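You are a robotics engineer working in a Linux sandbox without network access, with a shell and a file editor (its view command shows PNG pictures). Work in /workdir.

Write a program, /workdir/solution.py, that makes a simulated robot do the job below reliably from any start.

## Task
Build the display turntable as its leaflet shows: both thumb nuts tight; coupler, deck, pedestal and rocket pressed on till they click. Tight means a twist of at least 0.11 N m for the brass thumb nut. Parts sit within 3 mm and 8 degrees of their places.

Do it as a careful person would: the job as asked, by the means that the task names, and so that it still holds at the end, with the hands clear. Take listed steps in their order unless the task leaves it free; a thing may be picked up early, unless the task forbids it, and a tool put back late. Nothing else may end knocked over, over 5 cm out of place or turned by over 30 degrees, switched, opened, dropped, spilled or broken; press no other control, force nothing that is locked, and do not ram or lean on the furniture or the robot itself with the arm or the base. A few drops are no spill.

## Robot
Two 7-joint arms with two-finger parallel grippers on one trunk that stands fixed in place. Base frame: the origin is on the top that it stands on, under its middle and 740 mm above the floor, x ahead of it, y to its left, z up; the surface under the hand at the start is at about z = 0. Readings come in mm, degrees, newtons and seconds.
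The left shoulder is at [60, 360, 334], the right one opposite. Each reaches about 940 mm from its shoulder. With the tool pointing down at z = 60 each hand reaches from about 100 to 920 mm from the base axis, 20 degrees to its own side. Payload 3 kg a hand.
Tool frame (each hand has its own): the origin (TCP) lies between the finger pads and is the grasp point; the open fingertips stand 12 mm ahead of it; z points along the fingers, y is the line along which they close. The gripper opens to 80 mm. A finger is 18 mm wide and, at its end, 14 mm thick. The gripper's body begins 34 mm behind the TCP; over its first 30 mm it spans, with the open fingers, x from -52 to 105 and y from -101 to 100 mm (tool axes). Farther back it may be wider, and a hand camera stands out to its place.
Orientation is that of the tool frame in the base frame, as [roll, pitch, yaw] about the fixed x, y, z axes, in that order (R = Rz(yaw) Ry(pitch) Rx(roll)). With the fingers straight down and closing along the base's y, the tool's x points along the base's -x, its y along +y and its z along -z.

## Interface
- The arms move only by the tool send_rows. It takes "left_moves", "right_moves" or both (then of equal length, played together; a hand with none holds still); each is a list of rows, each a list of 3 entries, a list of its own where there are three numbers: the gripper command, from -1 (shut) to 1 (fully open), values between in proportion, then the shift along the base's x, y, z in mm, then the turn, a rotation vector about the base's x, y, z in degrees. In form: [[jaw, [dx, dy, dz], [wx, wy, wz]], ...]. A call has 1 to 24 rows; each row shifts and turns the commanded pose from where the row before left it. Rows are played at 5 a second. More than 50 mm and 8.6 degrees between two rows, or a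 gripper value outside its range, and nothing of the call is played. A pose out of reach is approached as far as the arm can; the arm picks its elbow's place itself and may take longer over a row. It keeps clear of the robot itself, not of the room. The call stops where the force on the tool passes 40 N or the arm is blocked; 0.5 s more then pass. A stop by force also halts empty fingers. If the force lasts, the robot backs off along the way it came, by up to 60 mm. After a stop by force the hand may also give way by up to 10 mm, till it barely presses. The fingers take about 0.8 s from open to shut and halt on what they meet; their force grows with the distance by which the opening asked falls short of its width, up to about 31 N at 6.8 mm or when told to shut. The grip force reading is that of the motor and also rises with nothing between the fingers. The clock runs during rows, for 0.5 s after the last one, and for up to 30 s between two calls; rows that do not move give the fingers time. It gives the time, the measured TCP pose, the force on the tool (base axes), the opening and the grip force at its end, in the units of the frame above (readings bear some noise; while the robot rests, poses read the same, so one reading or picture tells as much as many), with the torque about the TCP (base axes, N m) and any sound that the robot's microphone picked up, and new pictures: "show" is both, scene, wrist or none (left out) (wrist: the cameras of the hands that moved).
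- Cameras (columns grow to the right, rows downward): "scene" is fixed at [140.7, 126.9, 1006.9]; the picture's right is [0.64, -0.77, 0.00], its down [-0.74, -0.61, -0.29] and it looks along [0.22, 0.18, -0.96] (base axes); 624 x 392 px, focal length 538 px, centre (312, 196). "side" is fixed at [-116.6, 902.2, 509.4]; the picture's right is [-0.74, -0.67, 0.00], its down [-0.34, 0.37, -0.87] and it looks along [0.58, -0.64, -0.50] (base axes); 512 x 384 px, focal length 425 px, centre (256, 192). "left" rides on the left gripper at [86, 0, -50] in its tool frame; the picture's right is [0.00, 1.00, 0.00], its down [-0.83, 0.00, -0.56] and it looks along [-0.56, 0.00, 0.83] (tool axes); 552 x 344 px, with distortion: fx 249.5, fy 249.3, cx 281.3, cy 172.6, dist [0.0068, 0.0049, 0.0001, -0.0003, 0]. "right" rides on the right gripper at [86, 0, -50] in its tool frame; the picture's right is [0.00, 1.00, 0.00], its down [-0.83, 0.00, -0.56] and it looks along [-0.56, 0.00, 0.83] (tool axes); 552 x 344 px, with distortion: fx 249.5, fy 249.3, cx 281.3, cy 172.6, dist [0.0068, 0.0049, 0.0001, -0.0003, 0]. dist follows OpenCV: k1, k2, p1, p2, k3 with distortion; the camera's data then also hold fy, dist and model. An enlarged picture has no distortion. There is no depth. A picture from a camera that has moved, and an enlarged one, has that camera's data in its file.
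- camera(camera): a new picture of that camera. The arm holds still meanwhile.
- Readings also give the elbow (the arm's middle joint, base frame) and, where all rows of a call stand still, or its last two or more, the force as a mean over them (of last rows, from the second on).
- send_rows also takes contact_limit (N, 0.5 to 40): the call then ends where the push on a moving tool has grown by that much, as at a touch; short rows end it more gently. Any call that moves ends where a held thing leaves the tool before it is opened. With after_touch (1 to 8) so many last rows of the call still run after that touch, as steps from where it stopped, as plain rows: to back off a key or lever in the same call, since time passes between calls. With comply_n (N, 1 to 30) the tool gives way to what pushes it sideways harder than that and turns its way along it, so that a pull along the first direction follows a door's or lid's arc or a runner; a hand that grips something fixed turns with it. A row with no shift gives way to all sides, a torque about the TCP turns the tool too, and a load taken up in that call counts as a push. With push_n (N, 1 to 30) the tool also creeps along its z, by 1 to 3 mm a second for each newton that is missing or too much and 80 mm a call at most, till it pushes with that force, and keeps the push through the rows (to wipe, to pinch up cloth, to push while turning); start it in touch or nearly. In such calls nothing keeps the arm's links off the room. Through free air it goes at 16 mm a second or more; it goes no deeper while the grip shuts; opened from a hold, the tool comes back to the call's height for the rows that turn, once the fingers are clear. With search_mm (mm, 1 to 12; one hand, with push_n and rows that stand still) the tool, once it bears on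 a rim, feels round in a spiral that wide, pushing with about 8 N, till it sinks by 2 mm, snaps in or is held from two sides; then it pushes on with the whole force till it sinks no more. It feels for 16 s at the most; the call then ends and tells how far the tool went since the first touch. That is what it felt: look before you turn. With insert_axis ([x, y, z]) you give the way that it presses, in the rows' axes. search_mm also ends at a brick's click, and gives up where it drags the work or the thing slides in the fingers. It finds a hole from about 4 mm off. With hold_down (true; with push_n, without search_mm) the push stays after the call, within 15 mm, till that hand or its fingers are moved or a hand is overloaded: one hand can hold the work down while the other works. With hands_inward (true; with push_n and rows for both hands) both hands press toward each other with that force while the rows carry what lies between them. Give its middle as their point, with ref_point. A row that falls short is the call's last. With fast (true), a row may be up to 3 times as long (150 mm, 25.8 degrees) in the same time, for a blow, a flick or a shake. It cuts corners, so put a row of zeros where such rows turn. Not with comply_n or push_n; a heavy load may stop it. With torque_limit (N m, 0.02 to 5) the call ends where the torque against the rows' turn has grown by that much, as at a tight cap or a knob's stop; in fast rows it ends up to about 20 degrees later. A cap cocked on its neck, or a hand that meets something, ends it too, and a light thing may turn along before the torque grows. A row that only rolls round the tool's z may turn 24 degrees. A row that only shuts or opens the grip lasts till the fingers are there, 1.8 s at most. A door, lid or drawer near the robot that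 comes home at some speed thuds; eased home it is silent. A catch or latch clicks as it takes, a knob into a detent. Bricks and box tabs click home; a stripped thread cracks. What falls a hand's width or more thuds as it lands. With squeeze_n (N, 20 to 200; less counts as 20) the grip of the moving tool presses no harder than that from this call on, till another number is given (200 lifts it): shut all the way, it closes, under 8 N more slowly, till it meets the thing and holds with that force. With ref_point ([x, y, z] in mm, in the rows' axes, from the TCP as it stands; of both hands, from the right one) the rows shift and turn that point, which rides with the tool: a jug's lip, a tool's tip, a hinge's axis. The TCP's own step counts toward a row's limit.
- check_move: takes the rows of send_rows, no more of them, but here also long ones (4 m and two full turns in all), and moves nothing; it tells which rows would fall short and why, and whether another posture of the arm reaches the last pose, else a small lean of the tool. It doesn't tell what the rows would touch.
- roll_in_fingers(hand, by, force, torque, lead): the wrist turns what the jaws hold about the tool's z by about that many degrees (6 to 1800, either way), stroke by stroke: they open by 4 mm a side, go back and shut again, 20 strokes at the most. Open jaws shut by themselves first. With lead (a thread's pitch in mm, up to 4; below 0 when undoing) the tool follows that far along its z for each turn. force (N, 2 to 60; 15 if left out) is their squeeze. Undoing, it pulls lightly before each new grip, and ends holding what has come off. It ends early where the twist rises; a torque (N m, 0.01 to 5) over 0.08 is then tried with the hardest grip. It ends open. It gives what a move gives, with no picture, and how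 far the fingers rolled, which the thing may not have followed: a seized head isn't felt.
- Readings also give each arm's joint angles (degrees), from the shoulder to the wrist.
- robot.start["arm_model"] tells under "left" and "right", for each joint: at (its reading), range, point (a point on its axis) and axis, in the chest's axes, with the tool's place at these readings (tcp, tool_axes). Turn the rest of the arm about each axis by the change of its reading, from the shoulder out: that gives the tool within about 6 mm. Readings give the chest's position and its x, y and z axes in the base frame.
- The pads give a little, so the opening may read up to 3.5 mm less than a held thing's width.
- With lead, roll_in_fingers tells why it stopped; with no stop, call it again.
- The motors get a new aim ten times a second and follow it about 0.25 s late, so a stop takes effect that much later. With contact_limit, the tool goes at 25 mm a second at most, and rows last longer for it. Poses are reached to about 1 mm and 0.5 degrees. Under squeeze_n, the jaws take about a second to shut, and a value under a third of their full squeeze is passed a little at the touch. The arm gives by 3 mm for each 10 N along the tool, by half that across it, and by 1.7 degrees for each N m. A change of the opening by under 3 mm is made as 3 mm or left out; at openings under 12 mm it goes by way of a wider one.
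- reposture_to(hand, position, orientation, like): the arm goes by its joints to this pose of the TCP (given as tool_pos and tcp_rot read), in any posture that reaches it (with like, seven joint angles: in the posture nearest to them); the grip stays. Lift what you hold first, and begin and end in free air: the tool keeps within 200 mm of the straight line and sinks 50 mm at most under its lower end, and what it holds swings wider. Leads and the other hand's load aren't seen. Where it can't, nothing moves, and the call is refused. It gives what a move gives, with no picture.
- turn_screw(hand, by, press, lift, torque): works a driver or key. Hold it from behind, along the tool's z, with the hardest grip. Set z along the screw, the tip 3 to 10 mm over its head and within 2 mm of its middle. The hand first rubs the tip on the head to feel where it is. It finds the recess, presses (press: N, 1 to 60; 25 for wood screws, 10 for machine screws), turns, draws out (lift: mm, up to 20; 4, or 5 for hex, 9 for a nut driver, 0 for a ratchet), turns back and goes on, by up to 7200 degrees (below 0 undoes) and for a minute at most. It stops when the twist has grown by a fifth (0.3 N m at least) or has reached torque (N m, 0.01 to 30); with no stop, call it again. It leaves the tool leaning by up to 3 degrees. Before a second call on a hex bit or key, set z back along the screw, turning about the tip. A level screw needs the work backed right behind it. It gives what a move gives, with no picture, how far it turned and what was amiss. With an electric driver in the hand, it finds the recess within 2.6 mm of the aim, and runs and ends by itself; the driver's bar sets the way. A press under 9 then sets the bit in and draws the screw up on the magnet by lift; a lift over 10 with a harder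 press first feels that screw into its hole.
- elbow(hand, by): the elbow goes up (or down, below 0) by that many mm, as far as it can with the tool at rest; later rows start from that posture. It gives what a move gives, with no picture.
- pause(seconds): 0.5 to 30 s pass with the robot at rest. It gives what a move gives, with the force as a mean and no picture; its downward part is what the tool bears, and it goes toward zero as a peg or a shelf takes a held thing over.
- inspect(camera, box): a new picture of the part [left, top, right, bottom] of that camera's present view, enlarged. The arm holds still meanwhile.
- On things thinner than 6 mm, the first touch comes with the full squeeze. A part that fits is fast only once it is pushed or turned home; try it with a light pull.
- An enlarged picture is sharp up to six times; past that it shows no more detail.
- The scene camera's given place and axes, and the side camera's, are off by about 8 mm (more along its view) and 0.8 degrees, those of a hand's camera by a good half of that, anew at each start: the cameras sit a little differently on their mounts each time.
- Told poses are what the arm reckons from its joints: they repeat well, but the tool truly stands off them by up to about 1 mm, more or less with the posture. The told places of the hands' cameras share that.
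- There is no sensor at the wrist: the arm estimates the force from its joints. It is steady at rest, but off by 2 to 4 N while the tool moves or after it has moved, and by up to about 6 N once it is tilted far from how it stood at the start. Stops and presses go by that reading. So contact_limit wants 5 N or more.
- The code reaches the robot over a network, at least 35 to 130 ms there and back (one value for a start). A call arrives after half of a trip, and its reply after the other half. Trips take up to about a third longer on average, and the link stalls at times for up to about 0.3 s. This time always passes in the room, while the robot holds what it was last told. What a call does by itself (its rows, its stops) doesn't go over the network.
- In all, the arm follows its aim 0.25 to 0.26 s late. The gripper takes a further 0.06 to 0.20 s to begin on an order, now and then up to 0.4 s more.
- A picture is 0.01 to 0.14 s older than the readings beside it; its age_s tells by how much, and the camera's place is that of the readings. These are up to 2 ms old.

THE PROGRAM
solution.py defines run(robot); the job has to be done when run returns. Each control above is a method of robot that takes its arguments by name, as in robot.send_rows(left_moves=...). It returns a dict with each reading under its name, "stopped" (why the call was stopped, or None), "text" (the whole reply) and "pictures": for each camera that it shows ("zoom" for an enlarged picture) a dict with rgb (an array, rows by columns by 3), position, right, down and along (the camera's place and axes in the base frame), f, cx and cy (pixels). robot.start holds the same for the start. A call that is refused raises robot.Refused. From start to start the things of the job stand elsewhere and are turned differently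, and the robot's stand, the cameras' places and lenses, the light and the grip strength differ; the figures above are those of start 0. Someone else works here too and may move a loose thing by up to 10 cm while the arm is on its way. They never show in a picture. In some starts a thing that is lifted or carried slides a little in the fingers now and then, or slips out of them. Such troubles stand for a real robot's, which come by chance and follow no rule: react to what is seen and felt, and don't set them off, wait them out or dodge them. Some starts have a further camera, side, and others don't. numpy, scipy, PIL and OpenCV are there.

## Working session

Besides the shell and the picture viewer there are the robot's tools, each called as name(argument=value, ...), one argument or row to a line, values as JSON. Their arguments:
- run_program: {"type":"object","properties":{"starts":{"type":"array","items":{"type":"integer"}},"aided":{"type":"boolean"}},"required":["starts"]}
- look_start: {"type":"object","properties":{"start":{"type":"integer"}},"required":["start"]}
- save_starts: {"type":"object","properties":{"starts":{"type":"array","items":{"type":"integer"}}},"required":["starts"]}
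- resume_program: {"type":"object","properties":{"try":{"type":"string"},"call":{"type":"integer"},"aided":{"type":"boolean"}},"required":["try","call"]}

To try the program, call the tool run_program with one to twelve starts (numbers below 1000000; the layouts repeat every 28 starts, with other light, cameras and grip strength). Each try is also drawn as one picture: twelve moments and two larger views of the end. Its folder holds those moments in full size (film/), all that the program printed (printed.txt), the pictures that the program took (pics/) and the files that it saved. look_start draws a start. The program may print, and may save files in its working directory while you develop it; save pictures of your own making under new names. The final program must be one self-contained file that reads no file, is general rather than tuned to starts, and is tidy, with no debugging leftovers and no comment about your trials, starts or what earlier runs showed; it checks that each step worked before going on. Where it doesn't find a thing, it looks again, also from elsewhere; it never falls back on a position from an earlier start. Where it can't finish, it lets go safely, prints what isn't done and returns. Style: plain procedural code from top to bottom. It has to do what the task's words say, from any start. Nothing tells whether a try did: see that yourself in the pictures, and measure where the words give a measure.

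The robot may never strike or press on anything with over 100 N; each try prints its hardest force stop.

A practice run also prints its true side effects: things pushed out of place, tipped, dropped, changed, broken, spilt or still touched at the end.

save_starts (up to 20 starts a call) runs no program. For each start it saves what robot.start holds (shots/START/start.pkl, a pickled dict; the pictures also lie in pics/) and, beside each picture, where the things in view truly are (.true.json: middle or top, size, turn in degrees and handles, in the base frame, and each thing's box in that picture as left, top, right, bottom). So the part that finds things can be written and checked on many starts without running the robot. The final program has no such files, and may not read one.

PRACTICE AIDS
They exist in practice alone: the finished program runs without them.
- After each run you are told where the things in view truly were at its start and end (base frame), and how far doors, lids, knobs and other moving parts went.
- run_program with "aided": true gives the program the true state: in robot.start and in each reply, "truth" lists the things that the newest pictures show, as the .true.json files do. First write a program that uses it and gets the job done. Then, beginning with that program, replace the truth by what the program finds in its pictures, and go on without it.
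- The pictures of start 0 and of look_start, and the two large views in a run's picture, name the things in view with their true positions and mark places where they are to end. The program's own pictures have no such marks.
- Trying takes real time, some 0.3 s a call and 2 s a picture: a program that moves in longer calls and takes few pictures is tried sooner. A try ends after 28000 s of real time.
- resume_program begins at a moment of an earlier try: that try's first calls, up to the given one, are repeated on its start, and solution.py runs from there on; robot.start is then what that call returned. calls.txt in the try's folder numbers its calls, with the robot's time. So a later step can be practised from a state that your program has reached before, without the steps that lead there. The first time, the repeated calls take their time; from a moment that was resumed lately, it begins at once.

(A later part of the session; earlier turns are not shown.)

```bash
cd /workdir && cat src/a_geometry.py src/b_shapes.py src/c_vision.py src/d_parts.py
```

```text
"""Build the display turntable: spacers, motor, thumb nuts, roller posts, coupler, deck, pedestal, rocket.

Every part has a small solid model. The hand cameras find the parts by matching these models to the
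pictures, and each move is checked against them before it is made. Lengths are in mm and angles in
degrees; a pose is a 4 x 4 matrix in the base frame.
"""
from itertools import product
from types import SimpleNamespace

import cv2
import numpy as np
from numpy.linalg import inv, norm
from scipy.spatial import ConvexHull, cKDTree
from scipy.spatial.transform import Rotation

UP = np.array([0.0, 0.0, 1.0])


# ---------------------------------------------------------------- poses

def unit(v):
    return v / np.maximum(norm(v, axis=-1, keepdims=True), 1e-9)


def frame(at=(0, 0, 0), turn=(0, 0, 0)):
    pose = np.eye(4)
    pose[:3, :3] = cv2.Rodrigues(np.radians(np.array(turn, float)))[0]
    pose[:3, 3] = at
    return pose


def spin(angle):
    return frame(turn=(0, 0, angle))


def raised(pose, height):
    return frame((0, 0, height)) @ pose


def pointing_down(at, yaw, pitch=0):
    """A tool pose. With a pitch above 0 the hand leans away from its camera, which then rides high."""
    return frame(at, (0, 0, yaw)) @ frame(turn=(0, 180 + pitch, 0))


def moved(pose, points):
    return np.asarray(points, float) @ pose[:3, :3].T + pose[:3, 3]


def turn_of(pose):
    return Rotation.from_matrix(pose[:3, :3]).as_rotvec(degrees=True)


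def lean_of(pose):
    return np.degrees(np.arccos(np.clip(pose[2, 2], -1, 1)))


def apart(a, b):
    """The distance and the angle between two poses."""
    return norm(a[:3, 3] - b[:3, 3]), norm(turn_of(inv(a) @ b))


# ---------------------------------------------------------------- solid models

def box(xs, ys, zs):
    return np.array([[x, y, z] for x in xs for y in ys for z in zs], float)


def ring(radius, z, at=(0, 0)):
    count = int(np.clip(4 * np.ceil(2.6 * np.sqrt(radius)), 16, 96))
    angle = np.arange(count) * 2 * np.pi / count
    radius *= 2 / (1 + np.cos(np.pi / count))
    return np.c_[at[0] + radius * np.cos(angle), at[1] + radius * np.sin(angle), np.full(count, float(z))]


def lathe(profile, at=(0, 0)):
    widest = max(radius for radius, _ in profile)
    return np.vstack([(ring(widest, 0) * radius / widest) + [*at, z] for radius, z in profile])


def fourfold(colour, points, first=0):
    return [(colour, moved(spin(first + 90 * k), points)) for k in range(4)]


def inside(planes, points):
    return (points @ planes[:, :3].T + planes[:, 3]).max(1) < 0


def edge_rows(a, b, normal_1, normal_2, step):
    """Points along an edge, each with the edge's way, its two face normals and its share of the length."""
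    count = max(1, round(norm(b - a) / step))
    points = a + (np.arange(count)[:, None] + 0.5) / count * (b - a)
    return np.c_[points, np.tile([*unit(b - a), *normal_1, *normal_2, norm(b - a) / count], (count, 1))]


def make_shape(solids, marks=(), step=1.0):
    """A model from convex solids (colour, corners) and flat marks (corners, normal).

    A solid without a colour takes up room and hides things, but is not looked for in a picture.
    """
    hulls = [ConvexHull(points) for _, points in solids]
    planes = [np.unique(hull.equations.round(5), axis=0) for hull in hulls]
    edges, skin = [np.zeros((0, 13))], []
    for k, ((colour, points), hull) in enumerate(zip(solids, hulls)):
        normals, rows = hull.equations[:, :3], []
        for i, (corners, neighbours) in enumerate(zip(hull.simplices, hull.neighbors)):
            n = int(np.ptp(points[corners], axis=0).max() / (3 * step)) + 1
            skin.append(np.array([(a, b, n - a - b) for a in range(n + 1) for b in range(n + 1 - a)]) @ points[corners] / n)
            rows += [edge_rows(*points[np.delete(corners, c)], normals[i], normals[j], step)
                     for c, j in enumerate(neighbours) if j > i and normals[i] @ normals[j] < 0.99999]
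        rows = np.vstack(rows)
        for other in [planes[j] for j in range(len(solids)) if j != k and solids[j][0] == colour]:
            at, a, b = rows[:, :3], 0.3 * rows[:, 6:9], 0.3 * rows[:, 9:12]
            seam = (inside(other, at + a - b) | inside(other, at - a + b)) & ~inside(other, at + a + b)
            rows = rows[~seam]
        if colour:
            edges.append(rows)
    for points, normal in marks:
        edges += [edge_rows(a, b, normal, normal, step) for a, b in zip(points, np.roll(points, -1, 0))]
    edges, skin = np.vstack(edges), np.vstack(skin)
    bend = (edges[:, 6:9] * edges[:, 9:12]).sum(1)
    corners = np.vstack([points for _, points in solids])
    middle = (corners.min(0) + corners.max(0)) / 2
    return SimpleNamespace(
        solids=solids, marks=list(marks), planes=planes, corners=corners, middle=middle,
        radius=norm(corners - middle, axis=1).max(), at=edges[:, :3], way=edges[:, 3:6], normal_1=edges[:, 6:9],
        normal_2=edges[:, 9:12], length=edges[:, 12], sharp=(bend < 0.8) | (bend > 0.99999),
        skin=skin[np.unique((skin / (2 * step)).round(), axis=0, return_index=True)[1]])


def joined(pieces):
    """One model of several pieces, each given as (shape, pose)."""
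    return make_shape([(colour, moved(pose, points)) for shape, pose in pieces for colour, points in shape.solids],
                      [(moved(pose, points), pose[:3, :3] @ normal) for shape, pose in pieces for points, normal in shape.marks], 1.2)


def bore(radius, top):
    return [(ring(radius, top), UP), (ring(radius, 0), -UP)]


TOP = 26.5
STUDS = [(14, 31.5), (14, -31.5)]
STUD_SOLIDS = [("black", lathe([(1.95, TOP), (1.95, 55.7), (1.3, 56.5)], at)) for at in STUDS]
FIN = np.array([[x, y, z] for x, z in ((8, 8.2), (22.1, -0.5), (22.1, 12.2), (11, 30)) for y in (-1, 1)])
SHAPES = {
    "plinth": make_shape(
        [(None, box((-90, 90), (-90, 90), (0, TOP - 0.5))), ("white", box((-88.8, 88.8), (-88.8, 88.8), (TOP - 0.3, TOP)))]
        + STUD_SOLIDS + fourfold("card", box((65, 71), (-6, 6), (TOP, TOP + 8.8)), 45), step=1.2),
    "studs": make_shape(STUD_SOLIDS),
    "spacer": make_shape([("blue", lathe([(6.2, 0), (6.2, 19.5)]))], bore(2.35, 19.5), 0.6),
    "motor": make_shape(
        [("teal", lathe([(24, 0), (24, 19.5)])), ("teal", lathe([(5.1, 19.5), (5.1, 25.5)], (-14, 0))),
         ("teal", lathe([(3.3, 25.5), (3.3, 34.7)], (-14, 0))), ("teal", box((18.5, 29.4), (-13.2, 13.2), (0.6, 18.4))),
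         ("teal", box((29.4, 39.3), (-11.5, 11.5), (4, 18.4))), (None, box((39.3, 47), (-8, 8), (10, 12)))]
        + [("teal", np.r_[lathe([(5.9, 18), (5.9, 19.5)], (0, side * 31.2)), box((-9.5, 9.5), (side * 21.3,), (18, 19.5))])
           for side in (1, -1)], [(ring(2.37, 19.5, (0, side * 31.5)), UP) for side in (1, -1)], 0.8),
    "nut": make_shape([("brass", lathe([(9, 3.7), (9, 12.7)])), ("brass", lathe([(6, 0), (6, 3.7)]))], bore(2.35, 12.7), 0.6),
    "post": make_shape(
        [("black", box((-10, 10), (-7, 7), (0, 24))),
         ("white", moved(frame((0, 0, 33), (90, 0, 0)), lathe([(7, -3.25), (8, -2.25), (8, 2.25), (7, 3.25)])))]
        + [("black", box((-4.8, 4.8), (side * 3.6, side * 6.8), (24, 36.5))) for side in (1, -1)], step=0.8),
    "coupler": make_shape(
        [("black", lathe([(8.4, 0), (8.4, 10.8)])), ("black", lathe([(10.4, 10.8), (10.4, 13.4)])),
         ("black", lathe([(4.9, 13.4), (4.9, 24.3), (3.7, 25.5)]))]
        + fourfold("black", box((9, 38), (-3.7, 3.7), (10.8, 13.4))), step=0.8),
    "deck": make_shape([("card", lathe([(80, 0), (80, 4)])), ("card", lathe([(15, 4), (15, 18.6)]))], step=1.5),
    "pedestal": make_shape(
        [("black", lathe([(21.9, 0), (21.9, 21), (14, 26.5)])), ("black", lathe([(14, 26.5), (14, 30)])),
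         ("brass", lathe([(4, 30), (4, 40), (3, 41)]))], [(ring(15.3, 0), -UP)]),
    "rocket": make_shape(
        [("steel", lathe([(9.5, 0), (9.5, 11.6)])), ("white", lathe([(9.5, 11.6), (12.05, 22), (12.55, 40), (12.03, 58)])),
         ("red", lathe([(12.03, 58), (7.86, 74.8), (1.4, 86.6)]))] + fourfold("red", FIN), [(ring(4.33, 0), -UP)]),
    "rack": make_shape([("black", box((-60.5, 60.5), (-13.5, 13.5), (0, 7.8)))]
                       + [(None, lathe([(1.55, 7.8), (1.55, 13.4)], (x, 0))) for x in (-45, -15, 15, 45)], step=1.2),
    "leaflet": make_shape([("white", np.array([[x, y + d, z] for x in (-210, 210) for y, z in ((-96, 0), (90, 265)) for d in (0, 2)]))],
                          step=4),
}


def finger_boxes(opening):
    """The room that the two fingers take up, as (low corner, high corner) in the tool frame."""
    half = opening / 2
    return np.array([np.sort([(-wide, side * half, back), (wide, side * (half + thick), front)], axis=0) for side in (1, -1)
                     for wide, thick, back, front in ((9.2, 14.5, -9, 11.8), (11, 27, -40, -9))])


def finger_shape(opening):
    return make_shape([(None, box(*corners.T)) for corners in finger_boxes(opening - 0.6)], step=5)

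# ---------------------------------------------------------------- matching models to pictures

def project(view, points):
    seen = moved(inv(view.camera), points)
    return seen[..., :2] / np.maximum(seen[..., 2:], 1) * view.f + view.centre


def hidden(shape, points, eye):
    """Which points the shape hides from the eye; all in the shape's frame."""
    rays = eye - points
    points = points + 0.4 * unit(rays)
    covered = np.zeros(len(points), bool)
    for (_, corners), planes in zip(shape.solids, shape.planes):
        middle = corners.mean(0)
        near = np.flatnonzero(norm(np.cross(middle - points, unit(rays)), axis=1) < norm(corners - middle, axis=1).max())
        slope = rays[near] @ planes[:, :3].T
        reach = -(points[near] @ planes[:, :3].T + planes[:, 3] + 0.03) / np.where(abs(slope) < 1e-9, 1e-9, slope)
        covered[near] |= np.where(slope < 0, reach, 0).max(1, initial=0) < np.where(slope >= 0, reach, 1).min(1, initial=1)
    return covered


def outline(view, shape, pose, screens=()):
    """The edge points of the shape that the view should show: their indices, pixels, normals and weights."""
    eye = moved(inv(pose), view.camera[:3, 3])
    front_1, front_2 = (((eye - shape.at) * normal).sum(1) > 0 for normal in (shape.normal_1, shape.normal_2))
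    index = np.flatnonzero((front_1 != front_2) | (shape.sharp & front_1))
    pixels = project(view, moved(pose, shape.at[index]))
    index = index[((pixels > 4) & (pixels < view.size - 5)).all(1)]
    for screen, place in [(shape, pose), *view.screens, *screens]:
        index = index[~hidden(screen, moved(inv(place) @ pose, shape.at[index]), moved(inv(place), view.camera[:3, 3]))]
    pixels = project(view, moved(pose, shape.at[index]))
    way = unit(project(view, moved(pose, shape.at[index] + 0.1 * shape.way[index])) - pixels)
    return index, pixels, way[:, ::-1] * [-1, 1], shape.length[index] * np.where((front_1 & front_2)[index], 0.4, 1)


def nearest_edges(view, pixels, normals, reach):
    """How far along its normal each pixel has a clear edge, and how clear that is (0 to 1)."""
    steps = np.arange(-reach - 1.5, reach + 1.6, 0.5)
    lines = pixels[:, None] + steps[None, :, None] * normals[:, None]
    beside = (normals[:, ::-1] * [1, -1])[:, None]
    colour = sum(cv2.remap(view.image, np.float32(lines + k * beside), None, cv2.INTER_LINEAR, borderMode=cv2.BORDER_REPLICATE)
                 for k in (-1.5, 0, 1.5)) / 3
    change, steps = norm(colour[:, 4:] - colour[:, :-4], axis=2), steps[3:-3]
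    peak = (change[:, 1:-1] >= change[:, :-2]) & (change[:, 1:-1] > change[:, 2:])
    best = np.argmax(peak * np.sqrt(np.minimum(change[:, 1:-1], 60)) * np.exp(-0.7 * (steps / reach) ** 2), 1)
    each = np.arange(len(pixels))
    before, at, after = (change[each, best + k] for k in range(3))
    fine = 0.25 * np.clip((before - after) / np.minimum(before - 2 * at + after, -1e-6), -1, 1)
    return steps[best] + fine, np.clip((at - 3) / 12, 0, 1) * peak[each, best]


def fit(views, shape, pose, spread, reach, axes=np.eye(3), about=None, screens=()):
    """Move the shape's outline onto the edges in the views; gives its pose and the share of the outline that matches.

    `spread` tells how far it is likely to be shifted along and turned round `axes`, at the model's point `about`.
    """
    pose, total, prior = pose.copy(), np.zeros(6), 1 / np.maximum(spread, 1e-3) ** 2
    for reach in np.geomspace(reach, 0.3, 6):
        pivot = moved(pose, shape.middle if about is None else about)
        rows, whole = [], 0
        for view in views:
            index, pixels, normals, weight = outline(view, shape, pose, screens)
            if len(index):
                points = moved(pose, shape.at[index])
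                seen = moved(inv(view.camera), points)
                pixel_size = seen[:, 2] / view.f
                offset, clear = nearest_edges(view, pixels, normals, max(2, reach / np.median(pixel_size)))
                pull = np.c_[normals, -(normals * seen[:, :2]).sum(1) / seen[:, 2]] @ view.camera[:3, :3].T
                rows.append(np.c_[pull @ axes, np.radians(np.cross(points - pivot, pull)) @ axes, offset * pixel_size,
                                  clear * weight, pixel_size])
                whole += weight.sum()
        if whole < 10:
            return pose, 0.0
        rows = np.vstack(rows)
        slopes, (offset, weight, pixel_size), step = rows[:, :6], rows[:, 6:].T, np.zeros(6)
        for share in (0.8, 0.5, 0.3, 0.25):
            scale = np.maximum(0.6 * pixel_size, reach * share)
            trust = 0.3 * weight / scale ** 2 / (1 + ((offset - slopes @ step) / scale) ** 2) ** 2
            step = np.linalg.solve(slopes.T @ (slopes * trust[:, None]) + np.diag(prior), slopes.T @ (trust * offset) - prior * total)
        total += step
        pose = frame(pivot + axes @ step[:3], axes @ step[3:]) @ frame(-pivot) @ pose
    return pose, float(weight[abs(offset - slopes @ step) < np.maximum(1.2 * pixel_size, 0.2)].sum() / whole)


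def painted(view, shape, pose, colours, size, corner=(0, 0)):
    """A picture of the shape that holds, at each pixel, 1 + the place of its colour in `colours`."""
    canvas = np.zeros(size[::-1], np.uint8)
    solids = [(colour, moved(pose, points)) for colour, points in shape.solids if colour in colours]
    for colour, points in sorted(solids, key=lambda solid: solid[1][:, 2].mean()):
        hull = cv2.convexHull(np.int32((project(view, points) - corner) * 16))
        cv2.fillConvexPoly(canvas, hull, colours.index(colour) + 1, cv2.LINE_8, 4)
    return canvas



# ---------------------------------------------------------------- what is known about the things

def grip(width, heights, closing=None, at=(0, 0), mounts=True):
    """A place for the middle of the pads. `closing` is the way across flat faces; a round grip has none."""
    return SimpleNamespace(width=width, heights=heights, closing=closing, at=at, mounts=mounts)


def kind(colour, symmetry, rests=(), tops=(), grips=(), depth=0, clicks=False, most_slant=50, easy_slant=20):
    """What a kind of thing looks like and how it is handled.

    symmetry: how many turns round its axis look alike (0: all). rests: (tilt, roll) of its ways to lie.
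    tops: (half length, half width, height) of what a part could fall on. depth: how far it slides onto its seat.
    most_slant: how far the fingers may lean from its axis while it is mounted; up to easy_slant no regrasp is worth it.
    """
    return SimpleNamespace(colour=colour, symmetry=symmetry, rests=[(0, 0), *rests], tops=tops, grips=grips, depth=depth,
                           clicks=clicks, most_slant=most_slant, easy_slant=easy_slant)


KINDS = {
    "plinth": kind("white", 4, tops=[(90, 90, TOP)]),
    "leaflet": kind("white", 1),
    "rack": kind("black", 2, tops=[(60, 13, 7.8)]),
    "spacer": kind("blue", 0, [(90, 0)], depth=30, grips=[grip(12.4, (15.5, 17.5, 19.5))]),
    "motor": kind("teal", 1, depth=10.5, grips=[
        grip(26.4, (11.5, 14, 17), (0, 1, 0), (30, 0)), grip(26.4, (11.5, 14, 17, 20), (0, -1, 0), (30, 0), mounts=False),
        grip(6.6, (35, 37.5, 40), at=(-14, 0), mounts=False)]),
    "nut": kind("brass", 0, [(90, 0), (180, 0)], depth=4, most_slant=3, grips=[grip(18, (12.5, 14, 15.5, 17, 6))]),
    "post": kind("black", 2, [(90, 0), (90, 90)], depth=8.3, grips=[
        *(grip(20, (15.5, 18, 21), (side, 0, 0)) for side in (1, -1)), *(grip(14, (16, 21, 26), (0, side, 0)) for side in (1, -1))]),
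    "coupler": kind("black", 4, depth=8, clicks=True, grips=[grip(9.8, (23, 25, 27, 28.5))]),
    "deck": kind("card", 0, tops=[(70, 70, 4)], depth=11.8, clicks=True, grips=[grip(30, (13.5, 16, 18.5))]),
    "pedestal": kind("black", 0, [(90, 0)], depth=15, clicks=True, grips=[grip(43.8, (11.5, 14, 17)), grip(8, (40, 43), mounts=False)]),
    "rocket": kind("red", 4, [(102, 0), (95, 45)], depth=11, clicks=True, most_slant=62, easy_slant=62, grips=[grip(25, (46, 50, 54.5))]),
}
NUT_LOOSE, NUT_TIGHT, THREAD_PITCH, NUT_OPENING, NUT_TORQUE = 52.6, 47.8, 0.7, 24, 0.2


def steps_for(name, seats, turns=False):
    return [SimpleNamespace(name=name, seat=seat, turns=turns) for seat in seats]


# The leaflet's steps: each part with its seat on the plinth. The first nut is tried again once the second is tight.
NUT_SEATS = [frame((*stud, NUT_LOOSE)) for stud in STUDS]
STEPS = (steps_for("spacer", [frame((*stud, TOP)) for stud in STUDS]) + steps_for("motor", [frame((14, 0, 28))])
         + steps_for("nut", NUT_SEATS) + steps_for("nut", NUT_SEATS + NUT_SEATS[:1], turns=True)
         + steps_for("post", [spin(45 + 90 * k) @ frame((68, 0, 26.8), (0, 0, 90)) for k in range(4)])
         + steps_for("coupler", [frame((0, 0, 55))]) + steps_for("deck", [frame((0, 0, 68.7))])
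         + steps_for("pedestal", [frame((0, 0, 72.5))]) + steps_for("rocket", [frame((0, 0, 102.4))]))
```

```bash
cd /workdir && cat src/e_search.py src/f_arm.py
```

```text
# ---------------------------------------------------------------- finding things by colour and outline

WOOD = np.array([170.0, 150.0, 112.0])
# Each colour as (log red/green, log blue/green, log brightness), less that of the wooden top: mean and spread.
COLOURS = {
    "wood": ((0, 0, -0.1), (0.025, 0.04, 0.35)), "card": ((0.08, -0.08, -0.1), (0.02, 0.03, 0.25)),
    "brass": ((0.1, -0.45, -0.25), (0.07, 0.14, 0.45)), "black": ((-0.1, 0.21, -0.8), (0.05, 0.08, 0.33)),
    "white": ((-0.125, 0.23, 0.42), (0.035, 0.05, 0.25)), "teal": ((-0.25, 0.23, 0.05), (0.07, 0.06, 0.35)),
    "blue": ((-0.35, 0.68, -0.6), (0.16, 0.18, 0.4)), "red": ((0.7, 0.15, -0.7), (0.28, 0.14, 0.45)),
    "steel": ((-0.12, 0.23, -0.05), (0.06, 0.08, 0.14)),
}
CELL = 4
GROUND = np.stack(np.meshgrid(np.arange(0, 760, CELL), np.arange(-600, 920, CELL), 0.0, indexing="ij"), -1)[:, :, 0]


def white_balance(views):
    """The gains for red, green and blue that give the wooden top in these views its usual colour."""
    spots, samples = box(np.arange(130, 470, 5), np.arange(-200, 480, 5), [0]), []
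    for view in views:
        pixels = np.int32(project(view, spots))
        samples.append(view.image[tuple(pixels[((pixels >= 0) & (pixels < view.size)).all(1)].T[::-1])])
    samples = np.vstack(samples) + 1
    tints = np.log(samples / samples[:, [1]])
    woody = np.ones(len(samples), bool)
    for limit in (0.15, 0.1, 0.07, 0.07):
        woody = norm(tints - np.median(tints[woody], axis=0), axis=1) < limit
    return np.float32(WOOD / np.median(samples[woody], axis=0))


def on_level(view, pixel, height):
    """The point at this height that the pixel shows."""
    ray = view.camera[:3, :3] @ np.r_[(pixel - view.centre) / view.f, 1]
    return view.camera[:3, 3] + ray * (height - view.camera[2, 3]) / min(ray[2], -0.1)


def pixels_per_mm(view):
    return view.f / norm(on_level(view, view.size / 2, 0) - view.camera[:3, 3])


def read_colours(view):
    """Give the view, for each colour, a map of how surely each pixel has it."""
    logs = np.log((view.image + 6) / (WOOD + 6))
    tint, brightness = logs[..., [0, 2]] - logs[..., [1]], logs[..., 1]
    is_wood = np.float32(norm(tint, axis=2) < 0.11)
    level = cv2.GaussianBlur(brightness * is_wood, (0, 0), 25) / (cv2.GaussianBlur(is_wood, (0, 0), 25) + 0.01)
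    features = np.dstack([tint, brightness - level])
    odds = {name: (1 + (((features - mean) / spread) ** 2).sum(2) / 6) ** -4.5 / np.prod(spread)
            for name, (mean, spread) in COLOURS.items()}
    total = sum(odds.values())
    view.colours = {name: np.float32(value / total) for name, value in odds.items()}
    for name in ("blue", "brass"):  # a long patch of these colours is a lead of another kit
        _, labels, patches, _ = cv2.connectedComponentsWithStats(np.uint8(view.colours[name] > 0.3))
        view.colours[name][(patches[:, 2:4].max(1)[labels] > 75 * pixels_per_mm(view)) & (labels > 0)] = 0
    view.clear = np.ones(is_wood.shape, np.float32)
    for shape, pose in view.screens:
        block_out(view, shape, pose)


def block_out(view, shape, pose):
    """Leave out of the search what this shape covers in the view."""
    view.clear[cv2.dilate(painted(view, shape, pose, [None, *COLOURS], view.size), np.ones((5, 5))) > 0] = 0


def bare_wood(views, spots):
    """For a grid of spots on the top: how surely some view shows bare wood there, or -1 where none sees it."""
    return np.max([cv2.remap(np.where(view.clear > 0, view.colours["wood"], -1), np.float32(project(view, spots)), None,
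                             cv2.INTER_NEAREST, borderValue=-1) for view in views], axis=0)


def find_leaflets(views, behind):
    """The leaning sheets farther off than `behind`: each hides a wide block of the top, with wood before and beside it."""
    wood = bare_wood(views, GROUND)
    deep, wide = 40 // CELL, 420 // CELL
    pattern = np.full((deep + 4, wide + 8), 3, np.float32)
    pattern[:4], pattern[4:, 4:-4] = 1, -0.8
    score = cv2.matchTemplate(np.where(wood < 0, 0, 2 * wood - 1), pattern / abs(pattern).sum(), cv2.TM_CCORR)
    score[:int(behind / CELL)] = 0
    leaflets = []
    while score.max() > 0.45:
        row, column = np.unravel_index(score.argmax(), score.shape)
        score[:, max(0, column - wide):column + wide] = 0
        pose = frame(GROUND[row + 4, column + 4] + (94, 208, 0), (0, 0, -90))
        leaflets.append(thing_at("leaflet", fit(views, SHAPES["leaflet"], pose, np.array([3, 3, 0, 0, 0, 3]), 8)[0]))
    return leaflets


def thing_at(name, pose, sureness=1.0, shape=None):
    return SimpleNamespace(name=name, shape=shape or SHAPES[name], pose=pose, sureness=sureness)


def middle_of(thing):
    return moved(thing.pose, thing.shape.middle)


def window(image, corner, size):
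    return cv2.warpAffine(image, np.float32([[1, 0, -corner[0]], [0, 1, -corner[1]]]), tuple(map(int, size)), flags=cv2.INTER_NEAREST)


def match(view, shape, pose, colour, reach):
    """Slide the shape's coloured picture over the view. Gives the overlap (0 to 1) and the pose at the best place."""
    middle = moved(pose, shape.middle)
    scale = view.f / max(moved(inv(view.camera), middle)[2], 40)
    rim, reach = int(max(2, (2.5 + 0.04 * shape.radius) * scale)), int(reach * scale) + 1
    pixels = np.clip(project(view, moved(pose, shape.corners)), -reach - 150, view.size + reach + 150)
    corner = np.int32(pixels.min(0)) - rim - 1
    size = np.int32(pixels.max(0)) + rim + 2 - corner
    names = sorted({name for name, _ in shape.solids if name})
    canvas = painted(view, shape, pose, names, size, corner)
    clear = window(view.clear, corner - reach, size + 2 * reach)

    def total(name, mask):
        share = clear * window(view.colours[name], corner - reach, size + 2 * reach) if name else clear
        return cv2.matchTemplate(share, np.float32(mask), cv2.TM_CCORR)

    seen = total(None, canvas > 0)
    around = (cv2.dilate(canvas, cv2.getStructuringElement(cv2.MORPH_ELLIPSE, (2 * rim + 1,) * 2)) > 0) & (canvas == 0)
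    common = sum(total(name, canvas == k + 1) for k, name in enumerate(names))
    least = (0.9 if shape.radius < 70 else 0.6) * np.count_nonzero(canvas)
    overlap = common / (np.maximum(seen, least) + total(colour, around) + 1) * (seen > 0.8 * least)
    _, best, _, place = cv2.minMaxLoc(overlap)
    return best, frame(on_level(view, project(view, middle) + place - reach, middle[2]) - middle) @ pose


def settled(shape, pose, floor):
    return raised(pose, floor - moved(pose, shape.corners)[:, 2].min())


def ways_to_lie(name):
    """The poses in which the thing can rest, with its middle over the origin."""
    shape, known = SHAPES[name], KINDS[name]
    poses = []
    for tilt, roll in known.rests:
        span = 360 if tilt % 180 else 360 / known.symmetry if known.symmetry else 1
        for yaw in np.arange(0, span, np.clip(600 / shape.radius, 8, 20)):
            poses.append(settled(shape, spin(yaw) @ frame(turn=(0, tilt, 0)) @ spin(roll) @ frame(-shape.middle), 0))
    return poses


def floor_at(view, pixel, things):
    """The height of what a loose part seen at this pixel would rest on."""
    heights = [0.0]
    for thing in things:
        for half_x, half_y, height in KINDS[thing.name].tops:
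            x, y, _ = abs(moved(inv(thing.pose), on_level(view, pixel, thing.pose[2, 3] + height + 8)))
            if x < half_x and y < half_y:
                heights.append(thing.pose[2, 3] + height)
    return max(heights)


def shrunk(view, scale):
    """The colour maps of the view at a smaller size."""
    small = {name: cv2.resize(image, None, fx=scale, fy=scale, interpolation=cv2.INTER_AREA)
             for name, image in [*view.colours.items(), (None, view.clear)]}
    return SimpleNamespace(camera=view.camera, f=view.f * scale, centre=(view.centre + 0.5) * scale - 0.5,
                           size=np.array(small[None].shape[::-1]), clear=small[None], colours=small)


def guesses(view, name, shape, supports):
    """The thing in those poses in which it would explain a patch of its colour in this view."""
    colour, poses = KINDS[name].colour, ways_to_lie(name)
    view = shrunk(view, min(1, 20 / (shape.radius * pixels_per_mm(view))))
    radius = shape.radius * pixels_per_mm(view)
    blurred = cv2.GaussianBlur(view.colours[colour] * view.clear, (0, 0), 0.25 * radius)
    peaks = (blurred >= cv2.dilate(blurred, np.ones((int(1.4 * radius) | 1,) * 2))) & (blurred > 0.15)
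    for pixel in np.argwhere(peaks)[np.argsort(-blurred[peaks])][:14, ::-1]:
        floor, tries = floor_at(view, pixel, supports) * UP, []
        for pose in poses:
            middle = moved(pose, shape.middle)
            pose = frame(on_level(view, pixel, (middle + floor)[2]) - middle) @ pose
            tries.append(match(view, shape, pose, colour, 0.8 * shape.radius))
        tries.sort(key=lambda entry: -entry[0])
        for overlap, pose in tries[:3]:
            if overlap > max(0.3, 0.9 * tries[0][0]):
                for reach in (0.3, 0.1):
                    pose = match(view, shape, pose, colour, reach * shape.radius)[1]
                yield thing_at(name, pose, overlap, shape)


def judged(views, thing):
    """The thing, fitted anew to the views that show it, with how sure that is (0 to 1)."""
    shape, known, middle = thing.shape, KINDS[thing.name], middle_of(thing)
    views = [view for view in views if (abs(project(view, middle) - view.size / 2) < view.size / 2).all()] or views
    turn = 8 if known.symmetry or abs(thing.pose[2, 2]) < 0.99 else 0
    pose, share = fit(views, shape, thing.pose, np.array([3, 3, 0, 0, 0, turn]), 2 + 0.04 * shape.radius)
    overlaps = [match(view, shape, pose, known.colour, 1)[0] for view in views]
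    wood = bare_wood(views, ring(shape.radius + 6, 0, middle)[None])
    standing = 1 if moved(pose, shape.corners)[:, 2].min() > 3 else min(1, 4 * np.mean(wood > 0.5))
    return thing_at(thing.name, pose, standing * share * sum(overlaps) / max(1, np.count_nonzero(overlaps)), shape)


def explained(view, thing, others):
    """Whether the others already account for most of the coloured patch where the thing is seen."""
    own, *taken = (painted(view, each.shape, each.pose, [KINDS[thing.name].colour], view.size) for each in [thing, *others])
    taken = cv2.dilate(np.max([0 * own, *taken], axis=0), np.ones((3, 3)))
    return taken[own > 0].sum() >= 0.55 * own.sum()


def detect(views, shapes, known=()):
    """The things of these kinds (name: shape) that the views show besides the known ones, the surest first."""
    found = [(judged([view], guess), view) for name, shape in shapes.items() for view in views
             for guess in guesses(view, name, shape, known) if not explained(view, guess, known)]
    things = []
    for thing, view in sorted(found, key=lambda entry: -entry[0].sureness):
        if thing.sureness > 0.2 and not explained(view, thing, [*known, *things]):
            things.append(judged(views, thing))
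    return sorted([thing for thing in things if thing.sureness > 0.2], key=lambda thing: -thing.sureness)


def in_sight(view, thing, others):
    """Whether the view would show nearly all of the thing."""
    points = moved(thing.pose, thing.shape.corners)
    clear = cv2.remap(view.clear, np.float32(project(view, points))[None], None, cv2.INTER_NEAREST)[0] > 0
    for other in others:
        if other is not thing and clear.mean() > 0.85:
            clear &= ~hidden(other.shape, moved(inv(other.pose), points + 0.5 * UP), moved(inv(other.pose), view.camera[:3, 3]))
    return clear.mean() > 0.85


# ---------------------------------------------------------------- the left arm: postures and the room round it

SHOULDER = np.array([60.0, 360.0, 334.0])
SIGNS = np.array([-1, 1, -1, 1, -1, 1, -1])
LIMITS = np.array([(-164, 164), (-99, 99), (-164, 164), (6, 174), (-164, 164), (-33, 179), (-209, 119)])
UPPER_ARM, FOREARM, ELBOW_OFFSET, WRIST_OFFSET, HAND_LENGTH = 316, 384, 82.5, 88, 207
HAND_BOXES = np.array([[(-26, -104, -60), (26, 104, -32)], [(-34, -104, -110), (34, 104, -60)], [(70, -18, -82), (108, 18, -38)],
                       [(-54, -18, -90), (-28, 18, -46)], [(30, -18, -110), (90, 18, -60)]])
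HAND_CORNERS = np.vstack([box(*corners.T) for corners in np.r_[HAND_BOXES, finger_boxes(40)]])
HAND_BALLS = np.array([(0, y, z, 28) for y in (-75, -25, 25, 75) for z in (-62, -88)]
                      + [(88, 0, -52, 17), (-40, 0, -68, 18), (0, 15, -8, 17), (0, -15, -8, 17)])
# What the arm keeps clear of: its own base, the trunk and the base of the right arm, as (x, y, z, radius).
FIXED_BALLS = np.array([(60, 360, 0, 106), (60, 360, 40, 106), (60, 360, 85, 100), (60, 360, 130, 100), (-20, 360, 44, 103),
                        (60, 360, 174, 85), (60, 360, 214, 85), (30, 0, 20, 62), (30, 0, 100, 62)]
                       + [(30, 0, z, 24) for z in range(160, 900, 40)] + [(60, -360, z, 110) for z in range(0, 700, 100)])
HOVER, TRAVEL_HEIGHT = 70, 175


def angle_round(axis, a, b):
    return np.degrees(np.arctan2((np.cross(a, b) * axis).sum(-1), (a * b).sum(-1)))


def links(joints):
    """For rows of joint angles: the seven joint axes, the elbow, the wrist and the tool's pose."""
    angles = np.radians(joints * SIGNS).T[..., None]
    axes = [np.array([0.0, 1.0, 0.0]), UP + np.zeros((len(joints), 3))]
    for angle in angles[:6]:
        axes.append(axes[-2] * np.cos(angle) + np.cross(axes[-1], axes[-2]) * np.sin(angle))
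    upper, hinge, fore, pitch, z = axes[3:]
    outward = np.cross(pitch, z)
    x = outward * np.cos(angles[6]) + np.cross(z, outward) * np.sin(angles[6])
    elbow = SHOULDER + UPPER_ARM * upper + ELBOW_OFFSET * np.cross(hinge, upper)
    wrist = elbow + FOREARM * fore - ELBOW_OFFSET * np.cross(hinge, fore)
    tool = np.tile(np.eye(4), (len(joints), 1, 1))
    tool[:, :3] = np.stack([x, np.cross(z, x), z, wrist + HAND_LENGTH * z - WRIST_OFFSET * outward], 2)
    return np.stack(axes[1:], 1), elbow, wrist, tool


def postures(pose):
    """Rows of joint angles that put the tool at this pose, a few for each angle of the last joint."""
    last, branch, side = np.array(np.meshgrid(np.arange(*LIMITS[6], 4), (1, -1), (1, -1))).reshape(3, -1, 1)
    x, y, z, at = pose[:3].T
    outward = np.cos(np.radians(last)) * x + np.sin(np.radians(last)) * y
    pitch, reach = np.cross(z, outward), at - HAND_LENGTH * z + WRIST_OFFSET * outward - SHOULDER
    a, b, c = np.hypot(UPPER_ARM, ELBOW_OFFSET), np.hypot(FOREARM, ELBOW_OFFSET), norm(reach, axis=1, keepdims=True)
    along, slant = reach / c, (reach / c * pitch).sum(1, keepdims=True)
    with np.errstate(invalid="ignore", divide="ignore"):
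        at_wrist = np.arccos((b * b + c * c - a * a) / (2 * b * c)) + np.arctan2(ELBOW_OFFSET, FOREARM)
        at_shoulder = np.arccos((a * a + c * c - b * b) / (2 * a * c)) + np.arctan2(ELBOW_OFFSET, UPPER_ARM)
        share, across = -slant / np.tan(at_wrist) / np.sqrt(1 - slant ** 2), unit(pitch - slant * along)
        across = share * across + branch * np.sqrt(1 - share ** 2) * np.cross(along, across)
        fore, upper = np.cos(at_wrist) * along + np.sin(at_wrist) * across, np.cos(at_shoulder) * along - np.sin(at_shoulder) * across
        hinge, swing = np.cross(along, across), side * unit(np.cross(UP, upper))
        joints = SIGNS * np.c_[angle_round(UP, np.array([0, 1, 0]), swing), angle_round(swing, UP, upper),
                               angle_round(upper, swing, hinge), angle_round(hinge, upper, fore), angle_round(fore, hinge, pitch),
                               angle_round(pitch, fore, z), -last]
        return joints[((joints > LIMITS[:, 0]) & (joints < LIMITS[:, 1])).all(1)]


def follow(joints, pose):
    """Where rows of joint angles end up when the tool moves on to a nearby pose, and whether each gets there."""
    start = joints
    for _ in range(3):
        axes, elbow, wrist, tool = links(joints)
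        pivots = np.stack([SHOULDER + 0 * elbow] * 3 + [elbow, wrist, wrist, tool[:, :3, 3]], 1)
        slopes = np.concatenate([np.cross(axes, tool[:, None, :3, 3] - pivots), 200 * axes], 2) * SIGNS[:, None]
        error = np.c_[pose[:3, 3] - tool[:, :3, 3], 100 * np.cross(tool[:, :3, :3], pose[None, :3, :3], axis=1).sum(2)]
        step = slopes @ np.linalg.solve(slopes.transpose(0, 2, 1) @ slopes + 20 * np.eye(6), error[..., None])
        joints = joints + np.degrees(step[..., 0])
    return joints, (norm(error, axis=1) < 3) & (abs(joints - start).max(1) < 35)


def balls(centres, radii):
    return np.dstack([np.stack(centres, 1), np.tile(radii, (len(centres[0]), 1))])


def arm_room(joints, obstacles, carried=None):
    """For rows of joint angles: how far (mm, or degrees) the arm stays from its limits, from itself and from the obstacles.

    The hand counts against the obstacles only where `carried` gives the points of its load (which may be none).
    """
    axes, elbow, wrist, tool = links(joints)
    _, swing, upper, hinge, fore, pitch, z = axes.transpose(1, 0, 2)
    flange = tool[:, :3, 3] - HAND_LENGTH * z
    shoulder = balls([SHOULDER + 35 * swing - 70 * UP] + [SHOULDER + d * swing for d in (-65, 0, 65)]
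                     + [SHOULDER + d * upper for d in (70, 130, 190)], [77] * 7)
    lower_arm = balls([elbow + d * hinge for d in (-55, 55)] + [wrist - d * fore for d in (310, 260, 210)], [55] * 5)
    wrist = balls([wrist - d * fore - 80 * pitch for d in (160, 110, 60)] + [wrist + d * pitch for d in (-75, -30, 15)]
                  + [flange + d * z for d in (-35, 15, 65)], [30, 30, 30, 36, 36, 70, 36, 36, 36])
    hand = np.r_[HAND_BALLS, np.zeros((0, 4)) if carried is None else np.c_[carried, np.full(len(carried), 3)]]
    hand = balls([tool[:, :3] @ np.r_[ball[:3], 1] for ball in hand], hand[:, 3])

    def gaps(a, b):
        return (norm(a[:, :, None, :3] - b[:, None, :, :3], axis=3) - a[:, :, None, 3] - b[:, None, :, 3]).min((1, 2))

    def from_obstacles(a):
        return (np.minimum(obstacles.query(a[..., :3], distance_upper_bound=135)[0], a[..., 2]) - a[..., 3]).min(1) - 25

    far = np.hstack([wrist, hand])
    return np.min([np.minimum(joints - LIMITS[:, 0], LIMITS[:, 1] - joints).min(1) * 2 - 6, gaps(far, shoulder),
                   gaps(np.hstack([lower_arm, far]), FIXED_BALLS[None]), from_obstacles(lower_arm) - 40,
                   from_obstacles(wrist if carried is None else far)], axis=0)


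def hand_room(points, pose, opening, heights=(0,)):
    """How far the hand stays from these points, at this pose and at these heights above it."""
    boxes = np.r_[HAND_BOXES, finger_boxes(opening)]
    corners = moved(pose, HAND_CORNERS)
    points = points[((points > corners.min(0) - 12) & (points < corners.max(0) + (12, 12, 12 + max(heights)))).all(1)]
    points = np.vstack([points - height * UP for height in heights])
    points = moved(inv(pose), points[points[:, 2] > corners[:, 2].min() - 12])
    outside = np.maximum(boxes[:, None, 0] - points, points - boxes[:, None, 1])
    return norm(np.maximum(outside, 0), axis=2).min(initial=12)


def lowest_of_hand(pose):
    return moved(pose, HAND_CORNERS)[:, 2].min()


def column(pose, obstacles, present, turns=(), least=HOVER):
    """The best way to come straight down on this tool pose, and to turn there: its cost, and the posture to start from."""
    joints = postures(pose)
    joints = joints[abs(joints[:, 2]) < 120]
    if not len(joints):
        return np.inf, None
    room, best = arm_room(joints, obstacles), (np.inf, None)
    heights = [*np.arange(0, least, 35), *np.unique(np.linspace(least, max(least, TRAVEL_HEIGHT - pose[2, 3]), 3))]
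    for height in heights:
        joints, room = joints[room > -6], room[room > -6]
        if not len(joints):
            break
        joints, reached = follow(joints, raised(pose, height))
        room = np.where(reached, np.minimum(room, arm_room(joints, obstacles)), -np.inf)
        turned = joints
        for turn in turns if height == 0 else ():
            turned, reached = follow(turned, pose @ spin(turn))
            room = np.where(reached, np.minimum(room, arm_room(turned, obstacles)), -np.inf)
        cost = (0.15 * abs(joints[:, 2]) + 0.03 * abs(joints - present).sum(1) + np.maximum(0, 15 - room) + 4 * np.maximum(0, 3 - room)
                + 0.15 * (heights[-1] - height) + np.where(room > -6, 0, np.inf))
        if height >= least and cost.min() < best[0]:
            best = cost.min(), joints[cost.argmin()]
    return best


def between(start, goal):
    return np.linspace(start, goal, int(abs(goal - start).max() / 4) + 2)


def route(start, goal, obstacles, carried):
    """Postures to go through, joint by joint, so that the arm and its load stay clear."""
    least = min(0, *arm_room(np.array([start, goal]), obstacles, carried)) - 2
    chance = np.random.default_rng(0)
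    detours = [[]] + [[np.clip(start + (goal - start) * chance.uniform(0.1, 0.9) + chance.normal(0, spread, 7) * (1, 1, 0.5, 1, 1, 1, 1),
                               LIMITS[:, 0] + 8, LIMITS[:, 1] - 8)] for spread in np.linspace(5, 45, 400)]
    for detour in detours:
        stops = [start, *detour, goal]
        if arm_room(np.array(stops), obstacles, carried).min() > least and \
                all(arm_room(between(a, b), obstacles, carried).min() > least for a, b in zip(stops, stops[1:])):
            return [joints for a, b in zip(stops, stops[1:]) for joints in legs(a, b)]
    raise RuntimeError("there is no clear way for the arm")


def legs(start, goal):
    """Cut a joint move into pieces over which the tool goes nearly straight."""
    path = links(between(start, goal))[3][:, :3, 3]
    off_line = norm(np.cross(path - path[0], unit(path[-1] - path[0])), axis=1).max()
    if max(off_line, norm(path - path[0], axis=1).max() - norm(path[-1] - path[0])) < 130 and path[:, 2].min() > path[[0, -1], 2].min() - 30:
        return [goal]
    return legs(start, (start + goal) / 2) + legs((start + goal) / 2, goal)
```

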